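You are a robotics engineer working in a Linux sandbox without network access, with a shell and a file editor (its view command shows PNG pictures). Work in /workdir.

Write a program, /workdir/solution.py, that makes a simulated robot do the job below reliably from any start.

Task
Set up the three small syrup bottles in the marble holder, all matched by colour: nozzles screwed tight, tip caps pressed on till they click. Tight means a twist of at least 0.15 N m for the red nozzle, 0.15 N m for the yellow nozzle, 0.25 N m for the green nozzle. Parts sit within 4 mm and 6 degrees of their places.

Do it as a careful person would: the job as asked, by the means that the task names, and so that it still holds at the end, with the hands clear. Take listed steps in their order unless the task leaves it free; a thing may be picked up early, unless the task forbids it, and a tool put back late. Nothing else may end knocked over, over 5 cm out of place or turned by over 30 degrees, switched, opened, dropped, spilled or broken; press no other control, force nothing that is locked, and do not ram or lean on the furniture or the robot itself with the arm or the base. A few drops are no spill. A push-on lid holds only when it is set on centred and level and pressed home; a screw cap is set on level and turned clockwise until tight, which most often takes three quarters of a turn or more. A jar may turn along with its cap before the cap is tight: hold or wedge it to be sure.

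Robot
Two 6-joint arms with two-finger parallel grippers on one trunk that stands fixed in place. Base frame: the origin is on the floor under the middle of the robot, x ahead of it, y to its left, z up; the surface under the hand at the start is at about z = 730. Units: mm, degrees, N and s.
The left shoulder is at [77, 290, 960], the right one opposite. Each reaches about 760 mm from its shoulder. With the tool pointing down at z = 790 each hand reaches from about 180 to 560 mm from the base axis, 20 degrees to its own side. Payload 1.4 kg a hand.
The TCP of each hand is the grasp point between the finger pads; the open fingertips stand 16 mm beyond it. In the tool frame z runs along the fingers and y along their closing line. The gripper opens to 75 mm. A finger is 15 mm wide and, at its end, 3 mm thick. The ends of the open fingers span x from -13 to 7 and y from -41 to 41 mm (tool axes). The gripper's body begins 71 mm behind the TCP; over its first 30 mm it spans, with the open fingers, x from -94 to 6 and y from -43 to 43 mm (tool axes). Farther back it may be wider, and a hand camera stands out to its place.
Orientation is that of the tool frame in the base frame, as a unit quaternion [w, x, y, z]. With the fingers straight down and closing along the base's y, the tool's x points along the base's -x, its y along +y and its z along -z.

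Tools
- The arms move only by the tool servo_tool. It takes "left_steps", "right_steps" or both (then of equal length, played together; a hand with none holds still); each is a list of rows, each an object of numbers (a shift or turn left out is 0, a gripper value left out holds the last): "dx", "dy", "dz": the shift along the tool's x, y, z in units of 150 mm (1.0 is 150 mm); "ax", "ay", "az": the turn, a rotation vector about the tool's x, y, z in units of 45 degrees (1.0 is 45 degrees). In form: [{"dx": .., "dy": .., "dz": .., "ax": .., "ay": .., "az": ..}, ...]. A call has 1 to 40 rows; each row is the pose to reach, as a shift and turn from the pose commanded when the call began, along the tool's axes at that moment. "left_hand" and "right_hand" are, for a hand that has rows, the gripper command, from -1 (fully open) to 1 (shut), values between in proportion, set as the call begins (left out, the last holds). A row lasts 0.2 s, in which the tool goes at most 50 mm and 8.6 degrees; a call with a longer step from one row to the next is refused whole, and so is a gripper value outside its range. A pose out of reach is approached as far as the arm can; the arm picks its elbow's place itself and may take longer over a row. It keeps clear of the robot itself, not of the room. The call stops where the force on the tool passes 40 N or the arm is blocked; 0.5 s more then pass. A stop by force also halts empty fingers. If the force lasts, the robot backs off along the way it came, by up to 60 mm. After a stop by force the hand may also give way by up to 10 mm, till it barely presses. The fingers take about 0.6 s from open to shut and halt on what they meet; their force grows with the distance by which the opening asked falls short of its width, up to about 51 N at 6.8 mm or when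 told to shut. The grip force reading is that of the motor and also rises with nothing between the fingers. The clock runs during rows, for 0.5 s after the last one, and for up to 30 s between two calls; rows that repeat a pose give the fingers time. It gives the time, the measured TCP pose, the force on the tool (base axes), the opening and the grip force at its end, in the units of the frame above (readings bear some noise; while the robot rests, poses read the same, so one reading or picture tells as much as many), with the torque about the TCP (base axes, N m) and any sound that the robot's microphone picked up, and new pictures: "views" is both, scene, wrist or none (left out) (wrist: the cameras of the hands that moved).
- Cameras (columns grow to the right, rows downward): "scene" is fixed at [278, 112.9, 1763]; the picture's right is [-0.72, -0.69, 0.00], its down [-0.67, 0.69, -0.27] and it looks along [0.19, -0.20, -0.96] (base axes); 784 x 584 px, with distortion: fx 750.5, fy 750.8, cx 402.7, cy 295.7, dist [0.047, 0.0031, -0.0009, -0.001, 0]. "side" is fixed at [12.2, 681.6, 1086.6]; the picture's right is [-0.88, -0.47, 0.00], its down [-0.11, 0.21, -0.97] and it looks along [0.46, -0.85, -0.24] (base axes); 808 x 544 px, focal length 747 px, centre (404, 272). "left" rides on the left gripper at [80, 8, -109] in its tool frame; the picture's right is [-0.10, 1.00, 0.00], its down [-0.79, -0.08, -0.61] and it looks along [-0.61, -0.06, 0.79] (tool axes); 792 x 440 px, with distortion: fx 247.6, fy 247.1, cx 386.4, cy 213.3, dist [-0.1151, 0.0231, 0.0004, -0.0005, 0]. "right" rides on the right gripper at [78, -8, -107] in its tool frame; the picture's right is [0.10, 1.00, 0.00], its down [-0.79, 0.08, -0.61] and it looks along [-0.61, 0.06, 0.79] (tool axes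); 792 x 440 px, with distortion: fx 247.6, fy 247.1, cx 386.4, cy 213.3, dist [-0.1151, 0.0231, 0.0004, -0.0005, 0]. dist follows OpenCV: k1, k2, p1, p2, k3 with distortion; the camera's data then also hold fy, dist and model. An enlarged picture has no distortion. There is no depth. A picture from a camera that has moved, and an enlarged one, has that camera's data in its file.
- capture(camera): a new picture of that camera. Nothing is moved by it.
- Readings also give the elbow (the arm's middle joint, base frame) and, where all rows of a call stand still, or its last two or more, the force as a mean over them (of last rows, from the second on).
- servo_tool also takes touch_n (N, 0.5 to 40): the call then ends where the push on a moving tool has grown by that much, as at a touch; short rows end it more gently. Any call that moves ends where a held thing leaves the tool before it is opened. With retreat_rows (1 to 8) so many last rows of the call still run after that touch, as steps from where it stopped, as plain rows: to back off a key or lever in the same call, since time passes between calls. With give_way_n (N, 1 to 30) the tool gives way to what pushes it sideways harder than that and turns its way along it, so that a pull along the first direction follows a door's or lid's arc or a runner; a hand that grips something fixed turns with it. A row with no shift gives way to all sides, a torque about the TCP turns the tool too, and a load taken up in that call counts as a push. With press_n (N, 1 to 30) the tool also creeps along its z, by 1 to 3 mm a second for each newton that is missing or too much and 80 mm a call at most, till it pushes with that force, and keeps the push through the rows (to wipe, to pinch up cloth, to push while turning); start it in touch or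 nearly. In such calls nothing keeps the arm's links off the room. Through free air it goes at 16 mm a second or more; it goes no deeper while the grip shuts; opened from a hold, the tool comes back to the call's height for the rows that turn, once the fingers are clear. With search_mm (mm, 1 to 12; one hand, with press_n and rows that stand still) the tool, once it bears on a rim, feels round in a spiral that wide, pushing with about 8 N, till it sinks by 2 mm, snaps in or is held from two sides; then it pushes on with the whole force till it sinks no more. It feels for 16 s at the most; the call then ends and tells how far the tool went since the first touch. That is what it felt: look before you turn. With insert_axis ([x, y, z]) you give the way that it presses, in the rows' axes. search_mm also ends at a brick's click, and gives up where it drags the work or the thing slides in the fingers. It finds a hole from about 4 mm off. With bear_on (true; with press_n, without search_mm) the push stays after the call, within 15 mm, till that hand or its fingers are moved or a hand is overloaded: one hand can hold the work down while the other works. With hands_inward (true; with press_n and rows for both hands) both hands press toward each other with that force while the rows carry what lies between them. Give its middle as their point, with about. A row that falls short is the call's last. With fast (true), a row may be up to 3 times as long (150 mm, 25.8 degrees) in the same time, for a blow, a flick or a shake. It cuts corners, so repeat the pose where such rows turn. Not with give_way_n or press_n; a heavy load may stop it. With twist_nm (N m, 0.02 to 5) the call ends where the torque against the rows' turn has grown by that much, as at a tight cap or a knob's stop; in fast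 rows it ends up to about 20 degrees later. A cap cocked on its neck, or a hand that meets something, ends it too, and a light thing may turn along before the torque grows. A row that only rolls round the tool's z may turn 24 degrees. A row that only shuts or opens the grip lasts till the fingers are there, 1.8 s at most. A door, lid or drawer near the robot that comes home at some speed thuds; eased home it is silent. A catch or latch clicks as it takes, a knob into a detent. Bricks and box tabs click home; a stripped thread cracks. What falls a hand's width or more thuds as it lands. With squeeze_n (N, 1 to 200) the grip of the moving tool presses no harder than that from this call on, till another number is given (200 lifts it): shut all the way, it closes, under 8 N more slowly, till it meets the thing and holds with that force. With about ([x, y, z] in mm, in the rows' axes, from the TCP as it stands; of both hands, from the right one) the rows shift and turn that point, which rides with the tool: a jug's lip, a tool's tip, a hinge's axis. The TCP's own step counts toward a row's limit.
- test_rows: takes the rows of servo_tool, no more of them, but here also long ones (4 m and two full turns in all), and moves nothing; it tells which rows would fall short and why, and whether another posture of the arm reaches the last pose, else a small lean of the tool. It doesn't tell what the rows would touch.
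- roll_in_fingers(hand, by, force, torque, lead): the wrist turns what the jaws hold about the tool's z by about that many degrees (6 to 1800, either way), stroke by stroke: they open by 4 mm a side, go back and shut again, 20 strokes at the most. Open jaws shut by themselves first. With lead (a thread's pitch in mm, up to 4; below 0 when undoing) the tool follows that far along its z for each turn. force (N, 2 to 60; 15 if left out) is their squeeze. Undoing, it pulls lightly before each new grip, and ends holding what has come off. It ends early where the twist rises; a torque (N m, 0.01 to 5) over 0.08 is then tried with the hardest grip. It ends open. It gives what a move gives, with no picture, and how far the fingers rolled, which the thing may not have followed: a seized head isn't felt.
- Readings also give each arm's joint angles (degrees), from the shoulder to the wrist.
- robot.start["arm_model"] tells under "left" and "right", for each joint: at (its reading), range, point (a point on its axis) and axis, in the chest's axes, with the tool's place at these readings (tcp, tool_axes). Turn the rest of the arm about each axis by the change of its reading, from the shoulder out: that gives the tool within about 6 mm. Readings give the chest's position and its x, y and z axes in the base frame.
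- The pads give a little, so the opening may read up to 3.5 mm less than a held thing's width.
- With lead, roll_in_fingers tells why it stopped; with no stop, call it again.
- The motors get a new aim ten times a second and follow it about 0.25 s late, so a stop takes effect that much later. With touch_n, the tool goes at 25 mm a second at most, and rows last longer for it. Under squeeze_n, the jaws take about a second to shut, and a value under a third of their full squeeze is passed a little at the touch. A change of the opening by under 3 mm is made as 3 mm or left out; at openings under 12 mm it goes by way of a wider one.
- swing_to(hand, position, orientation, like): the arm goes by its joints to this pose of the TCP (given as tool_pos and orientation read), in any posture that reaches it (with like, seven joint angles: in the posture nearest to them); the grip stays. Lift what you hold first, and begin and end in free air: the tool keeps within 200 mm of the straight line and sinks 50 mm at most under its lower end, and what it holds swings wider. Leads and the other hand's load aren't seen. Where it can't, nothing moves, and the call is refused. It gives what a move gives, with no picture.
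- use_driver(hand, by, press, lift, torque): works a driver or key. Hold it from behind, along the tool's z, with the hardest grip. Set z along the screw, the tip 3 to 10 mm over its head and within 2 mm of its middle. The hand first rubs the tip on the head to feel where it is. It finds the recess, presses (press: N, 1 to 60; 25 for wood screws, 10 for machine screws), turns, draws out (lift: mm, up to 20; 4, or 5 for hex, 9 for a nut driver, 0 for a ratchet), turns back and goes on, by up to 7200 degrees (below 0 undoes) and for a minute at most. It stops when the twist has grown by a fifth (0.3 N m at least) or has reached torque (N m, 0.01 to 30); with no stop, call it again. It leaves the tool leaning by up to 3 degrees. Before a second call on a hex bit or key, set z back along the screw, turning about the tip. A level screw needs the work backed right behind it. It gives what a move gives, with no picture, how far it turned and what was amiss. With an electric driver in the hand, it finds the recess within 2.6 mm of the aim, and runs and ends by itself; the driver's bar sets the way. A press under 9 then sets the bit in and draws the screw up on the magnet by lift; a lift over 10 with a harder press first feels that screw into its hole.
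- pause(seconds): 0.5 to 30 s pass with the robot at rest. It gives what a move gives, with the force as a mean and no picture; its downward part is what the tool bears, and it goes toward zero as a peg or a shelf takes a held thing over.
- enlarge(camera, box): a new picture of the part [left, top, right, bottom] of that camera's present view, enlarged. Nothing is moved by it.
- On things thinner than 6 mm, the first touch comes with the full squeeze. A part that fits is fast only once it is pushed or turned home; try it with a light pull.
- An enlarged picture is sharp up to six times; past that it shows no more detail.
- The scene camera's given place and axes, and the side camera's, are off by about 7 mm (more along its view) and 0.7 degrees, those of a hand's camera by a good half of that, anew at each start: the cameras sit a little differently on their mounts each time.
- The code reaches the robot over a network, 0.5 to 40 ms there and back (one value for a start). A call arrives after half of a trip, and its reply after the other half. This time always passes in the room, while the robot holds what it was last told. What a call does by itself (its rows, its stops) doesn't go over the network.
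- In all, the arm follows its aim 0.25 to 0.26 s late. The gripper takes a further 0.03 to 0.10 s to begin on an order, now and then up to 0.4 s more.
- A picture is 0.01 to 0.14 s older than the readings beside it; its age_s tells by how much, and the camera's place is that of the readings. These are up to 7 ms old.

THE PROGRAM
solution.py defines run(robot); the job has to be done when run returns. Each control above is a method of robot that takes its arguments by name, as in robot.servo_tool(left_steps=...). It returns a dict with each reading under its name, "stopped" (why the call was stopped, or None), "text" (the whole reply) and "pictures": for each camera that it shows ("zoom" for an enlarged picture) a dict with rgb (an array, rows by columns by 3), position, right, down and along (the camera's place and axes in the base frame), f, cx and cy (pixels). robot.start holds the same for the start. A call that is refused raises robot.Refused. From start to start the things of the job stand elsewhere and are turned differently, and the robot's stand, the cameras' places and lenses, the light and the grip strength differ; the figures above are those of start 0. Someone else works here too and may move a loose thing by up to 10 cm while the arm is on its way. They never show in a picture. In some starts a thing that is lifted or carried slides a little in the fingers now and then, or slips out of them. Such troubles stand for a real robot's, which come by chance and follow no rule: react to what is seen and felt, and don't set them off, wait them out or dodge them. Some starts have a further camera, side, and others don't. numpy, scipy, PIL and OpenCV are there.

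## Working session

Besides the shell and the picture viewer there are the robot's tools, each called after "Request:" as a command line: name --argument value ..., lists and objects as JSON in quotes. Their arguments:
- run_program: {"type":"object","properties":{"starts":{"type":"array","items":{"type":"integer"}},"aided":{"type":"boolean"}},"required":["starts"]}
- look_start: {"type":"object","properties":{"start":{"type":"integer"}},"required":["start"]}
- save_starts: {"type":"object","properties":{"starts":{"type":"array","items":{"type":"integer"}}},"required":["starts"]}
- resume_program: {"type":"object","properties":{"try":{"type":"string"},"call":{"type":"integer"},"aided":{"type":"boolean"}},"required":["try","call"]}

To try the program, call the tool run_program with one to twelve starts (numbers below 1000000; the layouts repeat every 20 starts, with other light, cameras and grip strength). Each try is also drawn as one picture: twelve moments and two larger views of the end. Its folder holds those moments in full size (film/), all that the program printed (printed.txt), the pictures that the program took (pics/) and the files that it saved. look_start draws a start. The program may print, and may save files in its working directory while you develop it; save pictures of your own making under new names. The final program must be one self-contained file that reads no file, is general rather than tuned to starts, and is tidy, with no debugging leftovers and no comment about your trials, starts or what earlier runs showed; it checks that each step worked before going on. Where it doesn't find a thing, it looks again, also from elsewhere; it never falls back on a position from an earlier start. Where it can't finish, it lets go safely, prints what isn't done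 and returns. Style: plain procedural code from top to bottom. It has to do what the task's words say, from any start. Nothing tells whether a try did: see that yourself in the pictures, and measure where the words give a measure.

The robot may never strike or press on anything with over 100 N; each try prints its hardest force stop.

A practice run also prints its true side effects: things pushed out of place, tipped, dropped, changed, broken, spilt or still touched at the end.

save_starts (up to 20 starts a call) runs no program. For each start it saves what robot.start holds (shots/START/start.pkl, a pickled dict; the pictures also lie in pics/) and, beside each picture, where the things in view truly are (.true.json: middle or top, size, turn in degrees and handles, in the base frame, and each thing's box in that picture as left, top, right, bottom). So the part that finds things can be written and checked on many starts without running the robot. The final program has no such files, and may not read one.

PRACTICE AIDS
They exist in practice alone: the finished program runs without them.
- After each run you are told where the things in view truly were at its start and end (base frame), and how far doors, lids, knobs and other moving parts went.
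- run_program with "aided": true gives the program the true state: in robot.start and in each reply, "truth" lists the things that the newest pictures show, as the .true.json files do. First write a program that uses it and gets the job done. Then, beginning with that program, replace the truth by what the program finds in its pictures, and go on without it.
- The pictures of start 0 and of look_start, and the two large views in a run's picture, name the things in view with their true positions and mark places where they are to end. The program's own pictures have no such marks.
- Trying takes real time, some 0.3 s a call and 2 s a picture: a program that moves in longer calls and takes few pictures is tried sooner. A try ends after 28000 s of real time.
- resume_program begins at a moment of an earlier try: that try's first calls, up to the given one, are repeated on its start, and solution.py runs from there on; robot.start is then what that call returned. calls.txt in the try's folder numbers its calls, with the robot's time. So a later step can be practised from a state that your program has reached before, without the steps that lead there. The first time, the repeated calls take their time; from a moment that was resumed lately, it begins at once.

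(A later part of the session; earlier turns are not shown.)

View /workdir/dev/scenes0.png

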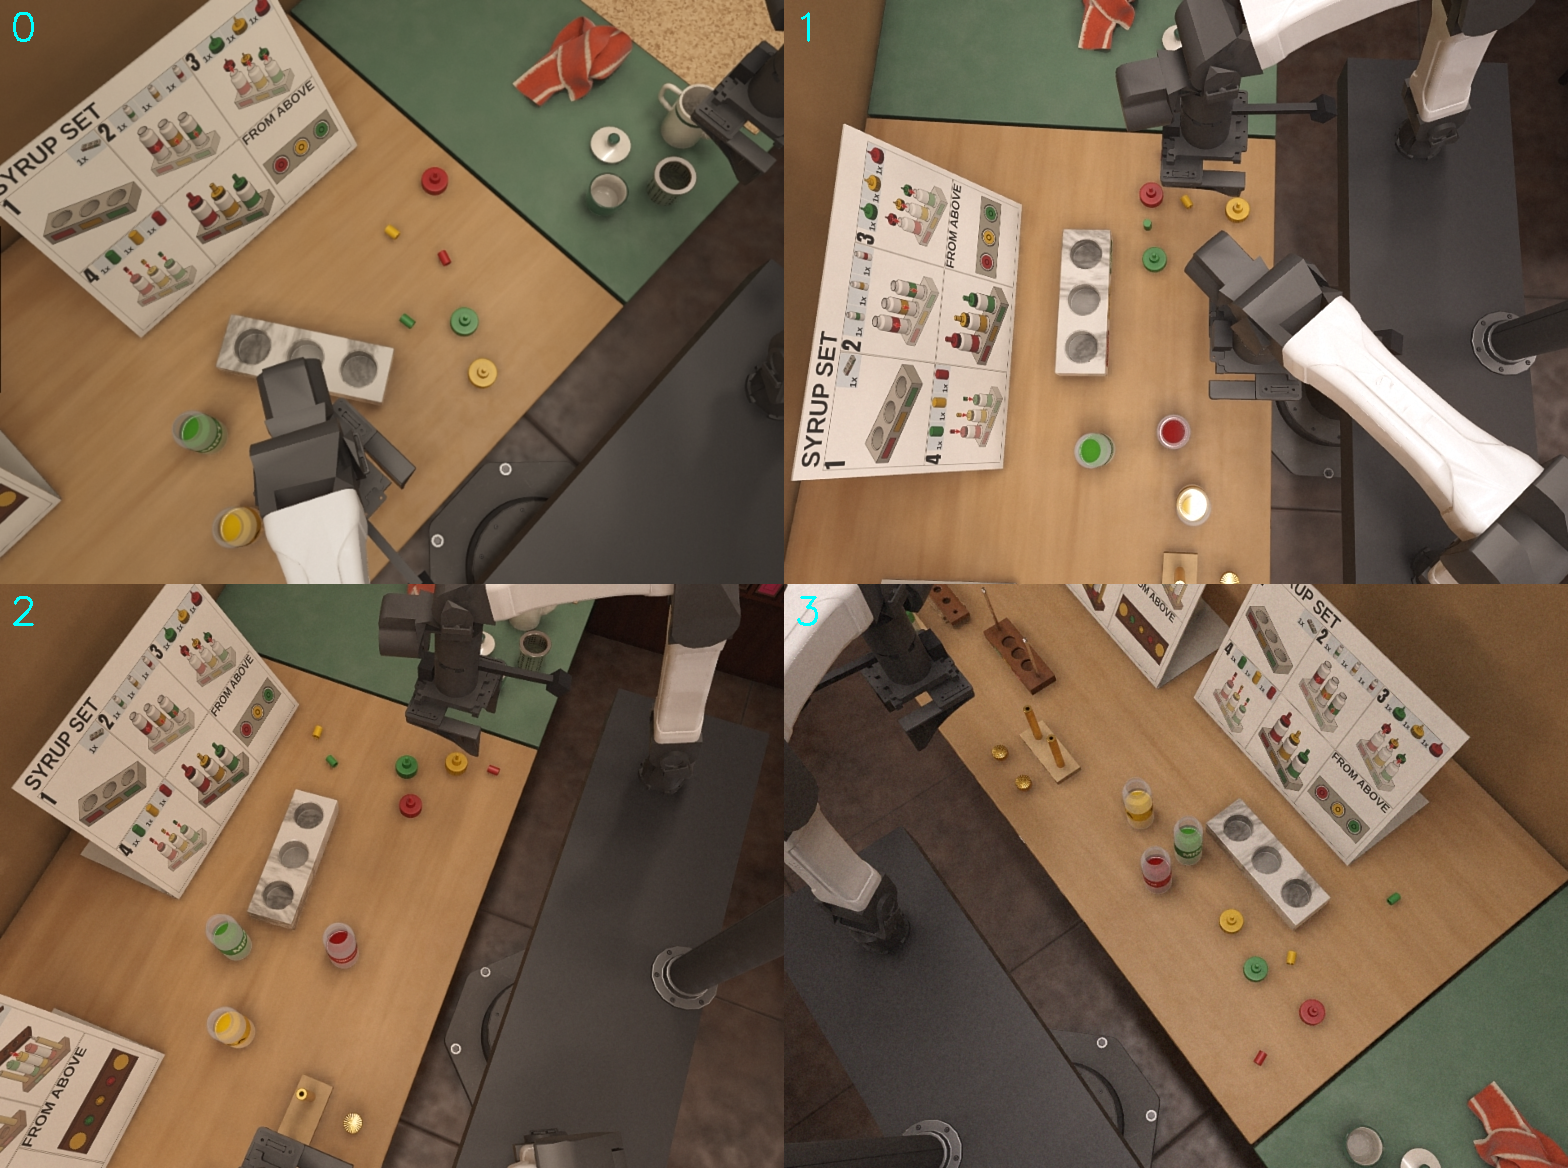

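View /workdir/dev/scenes1.png

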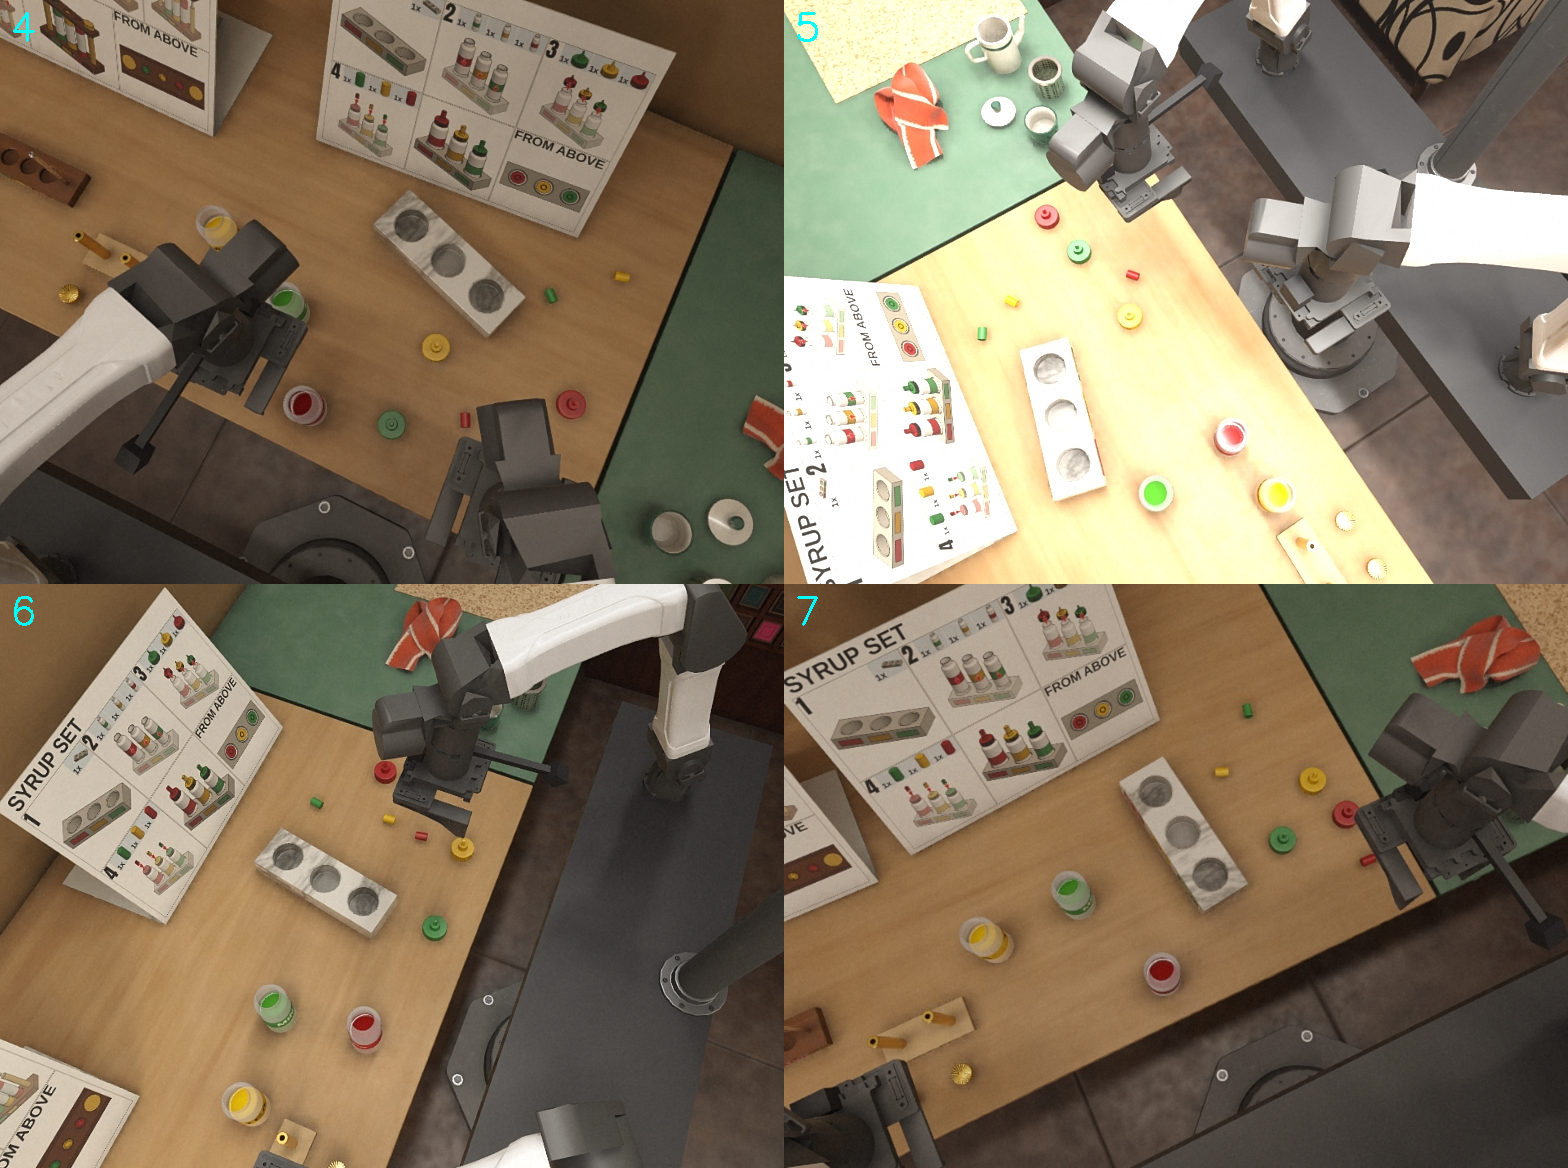

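View /workdir/dev/scenes2.png

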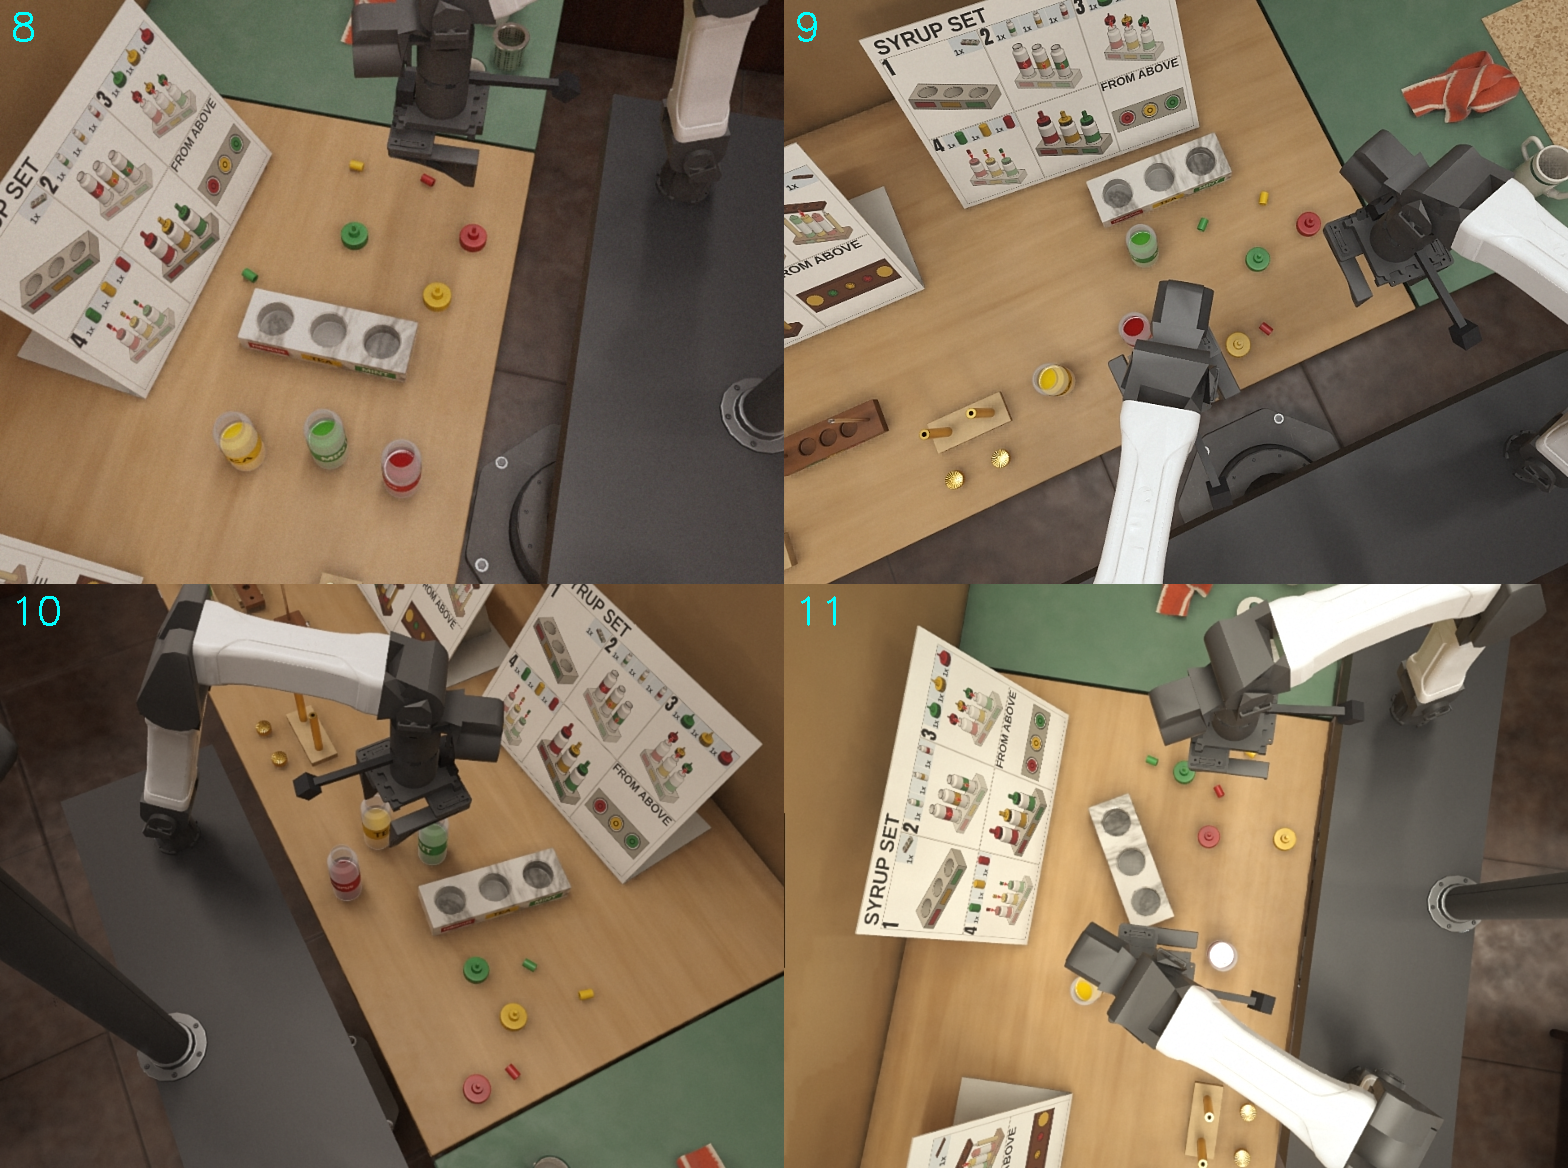

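View /workdir/dev/scenes3.png

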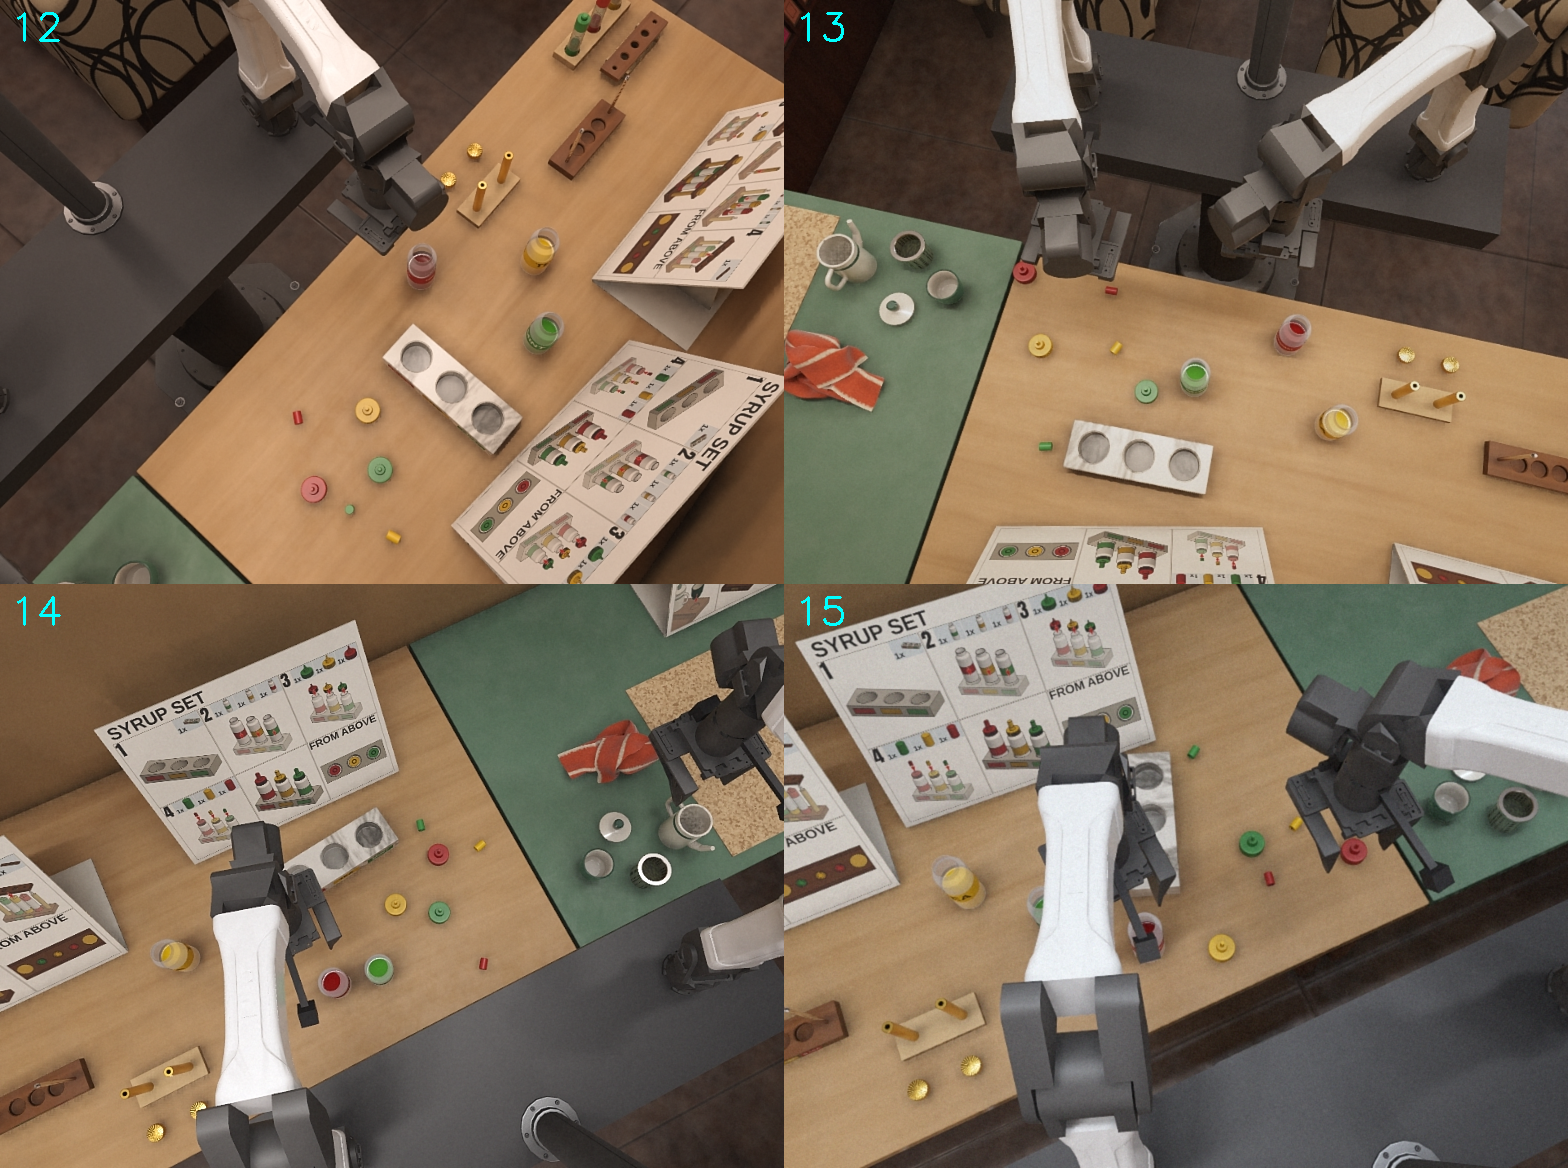

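View /workdir/dev/scenes4.png

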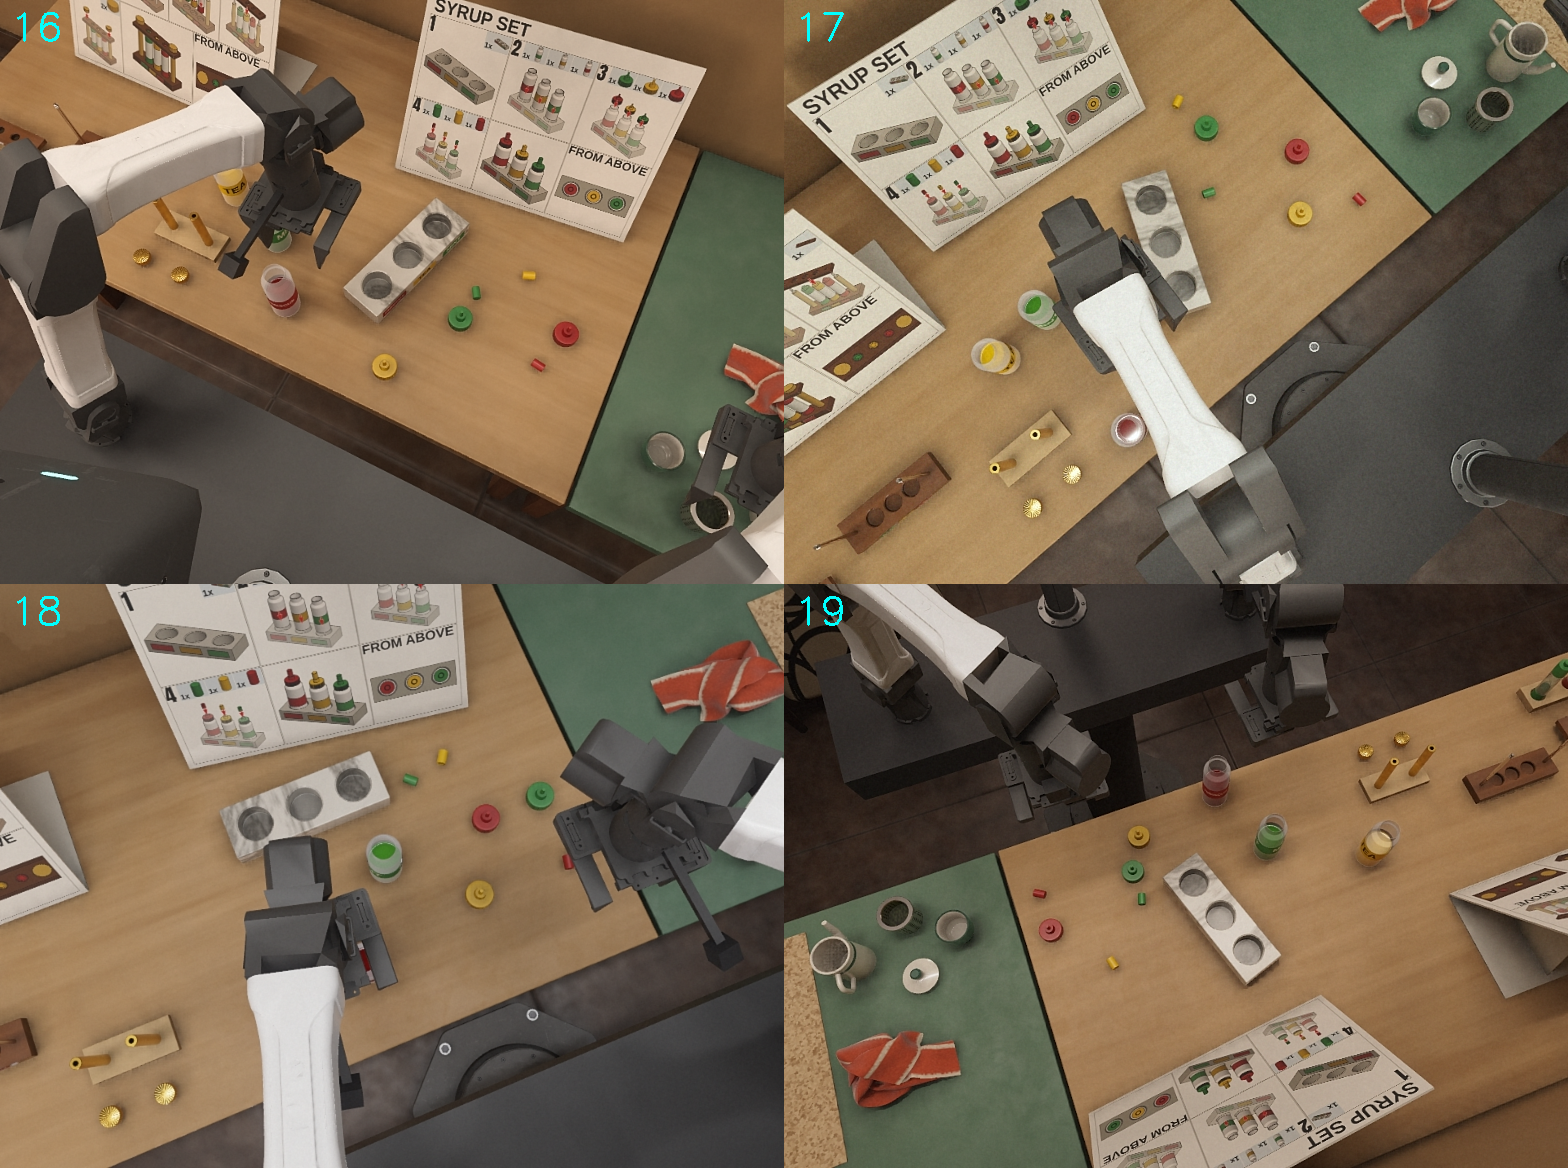

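```bash
cd /workdir; cat > solution.py <<'E'
import numpy as np, cv2, pickle, time, os
def proj(p, X):
    d=np.array(X,float)-p['position']
    return np.array([p['cx']+p['f']*(d@p['right'])/(d@p['along']), p['cy']+p['f']*(d@p['down'])/(d@p['along'])])
def run(robot):
    s=robot.start
    print(os.getcwd(), [k for k in s], [m for m in dir(robot) if not m.startswith('_')])
    print(s['truth'])
    T={t['name']:t for t in (s['truth'] if isinstance(s['truth'],list) else s['truth']['things'])}
    out={}
    for cam,n,h in [('side','small mint syrup bottle',75),('side','green nozzle',40),('side','red tip cap',40),('side','syrup holder',120),('scene','green nozzle',60),('scene','yellow tip cap',50),('scene','small mint syrup bottle',60),('left','small hibiscus syrup bottle',60),('right','green tip cap',60)]:
        c=proj(s['pictures'][cam],T[n]['centre'])
        t0=time.time()
        r=robot.enlarge(camera=cam,box=[int(c[0]-h),int(c[1]-h),int(c[0]+h),int(c[1]+h)])
        z=r['pictures']['zoom']
        print(cam,n,time.time()-t0,{k:(v if k!='rgb' else v.shape) for k,v in z.items()}, r['text'], list(r))
        out[cam+n]=z
    pickle.dump(out,open('zooms.pkl','wb'))
E
```

```text
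(no output)
```

Request:
run_program --starts '[0]' --aided true

```text
start 0: the program ran to its end; ended at 1 s after 9 calls; force stops 0; side effects: none; picture: runs/002_start0/film.png
truly, at the start (base frame, mm): syrup holder middle [516.0, 60.0, 748.0], turned 32.0 degrees; small hibiscus syrup bottle middle [348.0, 172.0, 790.0], turned -35.0 degrees; small tea syrup bottle middle [416.0, 265.0, 790.0], turned -103.0 degrees; small mint syrup bottle middle [537.0, 222.0, 790.0], turned -72.0 degrees; red nozzle middle [576.0, -260.0, 749.0], turned -46.0 degrees; red tip cap middle [484.0, -183.0, 737.0], turned -21.0 degrees; yellow nozzle middle [331.0, -96.0, 749.0], turned -42.0 degrees; yellow tip cap middle [565.0, -159.0, 737.0], turned -176.0 degrees; green nozzle middle [398.0, -132.0, 749.0], turned 95.0 degrees; green tip cap middle [457.0, -78.0, 737.0], turned 5.0 degrees; infuser basket middle [324.0, -485.0, 757.0], turned -90.0 degrees; little teapot middle [367.0, -580.0, 771.0], turned 0.0 degrees; little cup middle [377.0, -405.0, 755.0], turned -90.0 degrees; little teapot lid middle [427.0, -485.0, 746.0], turned -90.0 degrees; timer pillar middle [384.0, 385.0, 787.0], turned -90.0 degrees; thumb nut middle [312.0, 395.0, 738.0], turned -90.0 degrees
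truly, at the end (base frame, mm): syrup holder middle [516.0, 60.0, 748.0], turned 32.0 degrees; small hibiscus syrup bottle middle [348.0, 172.0, 790.0], turned -35.0 degrees; small tea syrup bottle middle [416.0, 265.0, 790.0], turned -103.0 degrees; small mint syrup bottle middle [537.0, 222.0, 790.0], turned -72.0 degrees; red nozzle middle [576.0, -260.0, 749.0], turned -46.0 degrees; red tip cap middle [484.0, -183.0, 737.0], turned -21.0 degrees; yellow nozzle middle [331.0, -96.0, 749.0], turned -42.0 degrees; yellow tip cap middle [565.0, -159.0, 737.0], turned -176.0 degrees; green nozzle middle [398.0, -132.0, 749.0], turned 95.0 degrees; green tip cap middle [457.0, -78.0, 737.0], turned 5.0 degrees; infuser basket middle [324.0, -485.0, 757.0], turned -90.0 degrees; little teapot middle [367.0, -580.0, 771.0], turned 0.0 degrees; little cup middle [377.0, -405.0, 755.0], turned -90.0 degrees; little teapot lid middle [427.0, -485.0, 746.0], turned -90.0 degrees; timer pillar middle [384.0, 385.0, 787.0], turned -90.0 degrees; thumb nut middle [312.0, 395.0, 738.0], turned -90.0 degrees
0.4746,  0.    ]), 'down': array([-0.1143,  0.2119, -0.9706]), 'along': array([ 0.4606, -0.8543, -0.2408]), 'f': 1693.9, 'cx': 703.2, 'cy': -6.8, 'age_s': 0.028, 'rgb': (544, 808, 3)} 2.27 times; it has an f, cx and cy of its own ['stopped', 'text', '2.27 times; it has an f, cx and cy of its own', 'truth', 'pictures']
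scene green nozzle 1.4564659595489502 {'position': array([ 278. ,  112.9, 1763. ]), 'right': array([-0.7193, -0.6947,  0.    ]), 'down': array([-0.668 ,  0.6916, -0.2749]), 'along': array([ 0.191 , -0.1977, -0.9615]), 'f': 3659.3, 'cx': 103.0, 'cy': 193.3, 'age_s': 0.033, 'rgb': (585, 784, 3)} 4.88 times; it has an f, cx and cy of its own ['stopped', 'text', '4.88 times; it has an f, cx and cy of its own', 'truth', 'pictures']
scene yellow tip cap 1.406386137008667 {'position': array([ 278. ,  112.9, 1763. ]), 'right': array([-0.7193, -0.6947,  0.    ]), 'down': array([-0.668 ,  0.6916, -0.2749]), 'along': array([ 0.191 , -0.1977, -0.9615]), 'f': 4398.4, 'cx': 466.2, 'cy': 688.5, 'age_s': 0.049, 'rgb': (585, 784, 3)} 5.86 times; it has an f, cx and cy of its own ['stopped', 'text', '5.86 times; it has an f, cx and cy of its own', 'truth', 'pictures']
scene small mint syrup bottle 1.5922658443450928 {'position': array([ 278. ,  112.9, 1763. ]), 'right': array([-0.7193, -0.6947,  0.    ]), 'down': array([-0.668 ,  0.6916, -0.2749]), 'along': array([ 0.191 , -0.1977, -0.9615]), 'f': 3674.3, 'cx': 1387.4, 'cy': -352.2, 'age_s': 0.033, 'rgb': (585, 784, 3)} 4.90 times; it has an f, cx and cy of its own ['stopped', 'text', '4.90 times; it has an f, cx and cy of its own', 'truth', 'pictures']
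left small hibiscus syrup bottle 1.3291840553283691 {'position': array([ 226.5,  140.5, 1067.1]), 'right': array([ 0.1015,  0.9948, -0.0062]), 'down': array([ 0.7885, -0.0766,  0.6103]), 'along': array([ 0.6067, -0.0668, -0.7921]), 'f': 861.8, 'cx': 257.5, 'cy': 459.1, 'age_s': 0.045, 'rgb': (441, 792, 3)} 3.48 times; it has an f, cx and cy of its own ['stopped', 'text', '3.48 times; it has an f, cx and cy of its own', 'truth', 'pictures']
right green tip cap 1.2904534339904785 {'position': array([ 177.4, -476.5, 1064.2]), 'right': array([-0.0948,  0.9954, -0.016 ]), 'down': array([0.7861, 0.0847, 0.6123]), 'along': array([ 0.6108,  0.0455, -0.7905]), 'f': 791.1, 'cx': -342.4, 'cy': 114.7, 'age_s': 0.052, 'rgb': (441, 792, 3)} 3.20 times; it has an f, cx and cy of its own ['stopped', 'text', '3.20 times; it has an f, cx and cy of its own', 'truth', 'pictures']
```

```bash
cd /workdir; ls runs/002_start0 runs/002_start0/*/ | head -70; head -c 1500 runs/002_start0/printed.txt; cat runs/002_start0/calls.txt; python3 -c "
import pickle,cv2,numpy as np,glob
z=pickle.load(open(glob.glob('runs/002_start0/**/zooms.pkl',recursive=True)[0],'rb'))
ims=[]
for k,v in z.items():
    im=v['rgb'][:,:,::-1]; h,w=im.shape[:2]
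    if 'holder' not in k: im=im[:,(w-h)//2:(w+h)//2]
    ims.append(cv2.resize(im,(440,440)))
cv2.imwrite('dev/v.png',np.vstack([np.hstack(ims[i:i+3]) for i in (0,3,6)]))
"
```

```text
runs/002_start0:
calls.txt
film
film.png
pics
printed.txt
solution.py
zooms.pkl

runs/002_start0/film/:
00_0s.png
01_0s.png
02_0s.png
03_0s.png
04_0s.png
05_0s.png
06_1s.png
07_1s.png
08_1s.png
09_1s.png
10_1s.png
11_1s.png

runs/002_start0/pics/:
000_left.json
000_left.png
000_right.json
000_right.png
000_scene.json
000_scene.png
000_side.json
000_side.png
001_zoom.json
001_zoom.png
002_zoom.json
002_zoom.png
003_zoom.json
003_zoom.png
004_zoom.json
004_zoom.png
005_zoom.json
005_zoom.png
006_zoom.json
006_zoom.png
007_zoom.json
007_zoom.png
008_zoom.json
008_zoom.png
009_zoom.json
009_zoom.png
/workdir/runs/002_start0 ['stopped', 'text', 't', 'left_tool_pos', 'left_orientation', 'left_wrist_force', 'left_ft_torque', 'left_finger_gap', 'left_gripper_force', 'left_joint angles', 'left_elbow', 'right_tool_pos', 'right_orientation', 'right_wrist_force', 'right_ft_torque', 'right_finger_gap', 'right_gripper_force', 'right_joint angles', 'right_elbow', 'chest position', 'chest axes', 'truth', 'pictures', 'arm_model'] ['Refused', 'start']
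[{'name': 'syrup holder', 'centre': [516.0, 60.0, 748.0], 'size': [230.0, 76.0, 36.0], 'yaw': 32.0, 'tilt': 0, 'foot_top_z': [730.0, 766.0]}, {'name': 'small hibiscus syrup bottle', 'centre': [348.0, 172.0, 790.0], 'size': [47.0, 47.0, 120.0], 'yaw': -35.0, 'tilt': 0, 'foot_top_z': [730.0, 850.0]}, {'name': 'small tea syrup bottle', 'centre': [416.0, 265.0, 790.0], 'size': [47.0, 47.0, 120.0], 'yaw': -103.0, 'tilt': 0, 'foot_top_z': [730.0, 850.0]}, {'name': 'small mint syrup bottle', 'centre': [537.0, 222.0, 790.0], 'size': [47.0, 47.0, 120.0], 'yaw': -72.0, 'tilt': 0, 'foot_top_z': [730.0, 850.0]}, {'name': 'red nozzle', 'centre': [576.0, -260.0, 749.0], 'size': [39.0, 39.0, 39.0], 'yaw': -46.0, 'tilt': 0, 'foot_top_z': [730.0, 769.0]}, {'name': 'red tip cap', 'centre': [484.0, -183.0, 737.0], 'size': [14.0, 14.0, 20.0], 'yaw': -21.0, 'tilt': 90, 'foot_top_z': [730.0, 744.0]}, {'name': 'yellow nozzle', 'centre': [331.0, -96.0, 749.0], 'size': [39.0, 39.0, 39.0], 'yaw': -42.0, 'tilt': 0, 'foot_top_z': [730.0, 769.0]}, {'name': 'yellow t1 0.1 s enlarge
2 0.2 s enlarge
3 0.2 s enlarge
4 0.3 s enlarge
5 0.3 s enlarge
6 0.4 s enlarge
7 0.5 s enlarge
8 0.5 s enlarge
9 0.6 s enlarge
```

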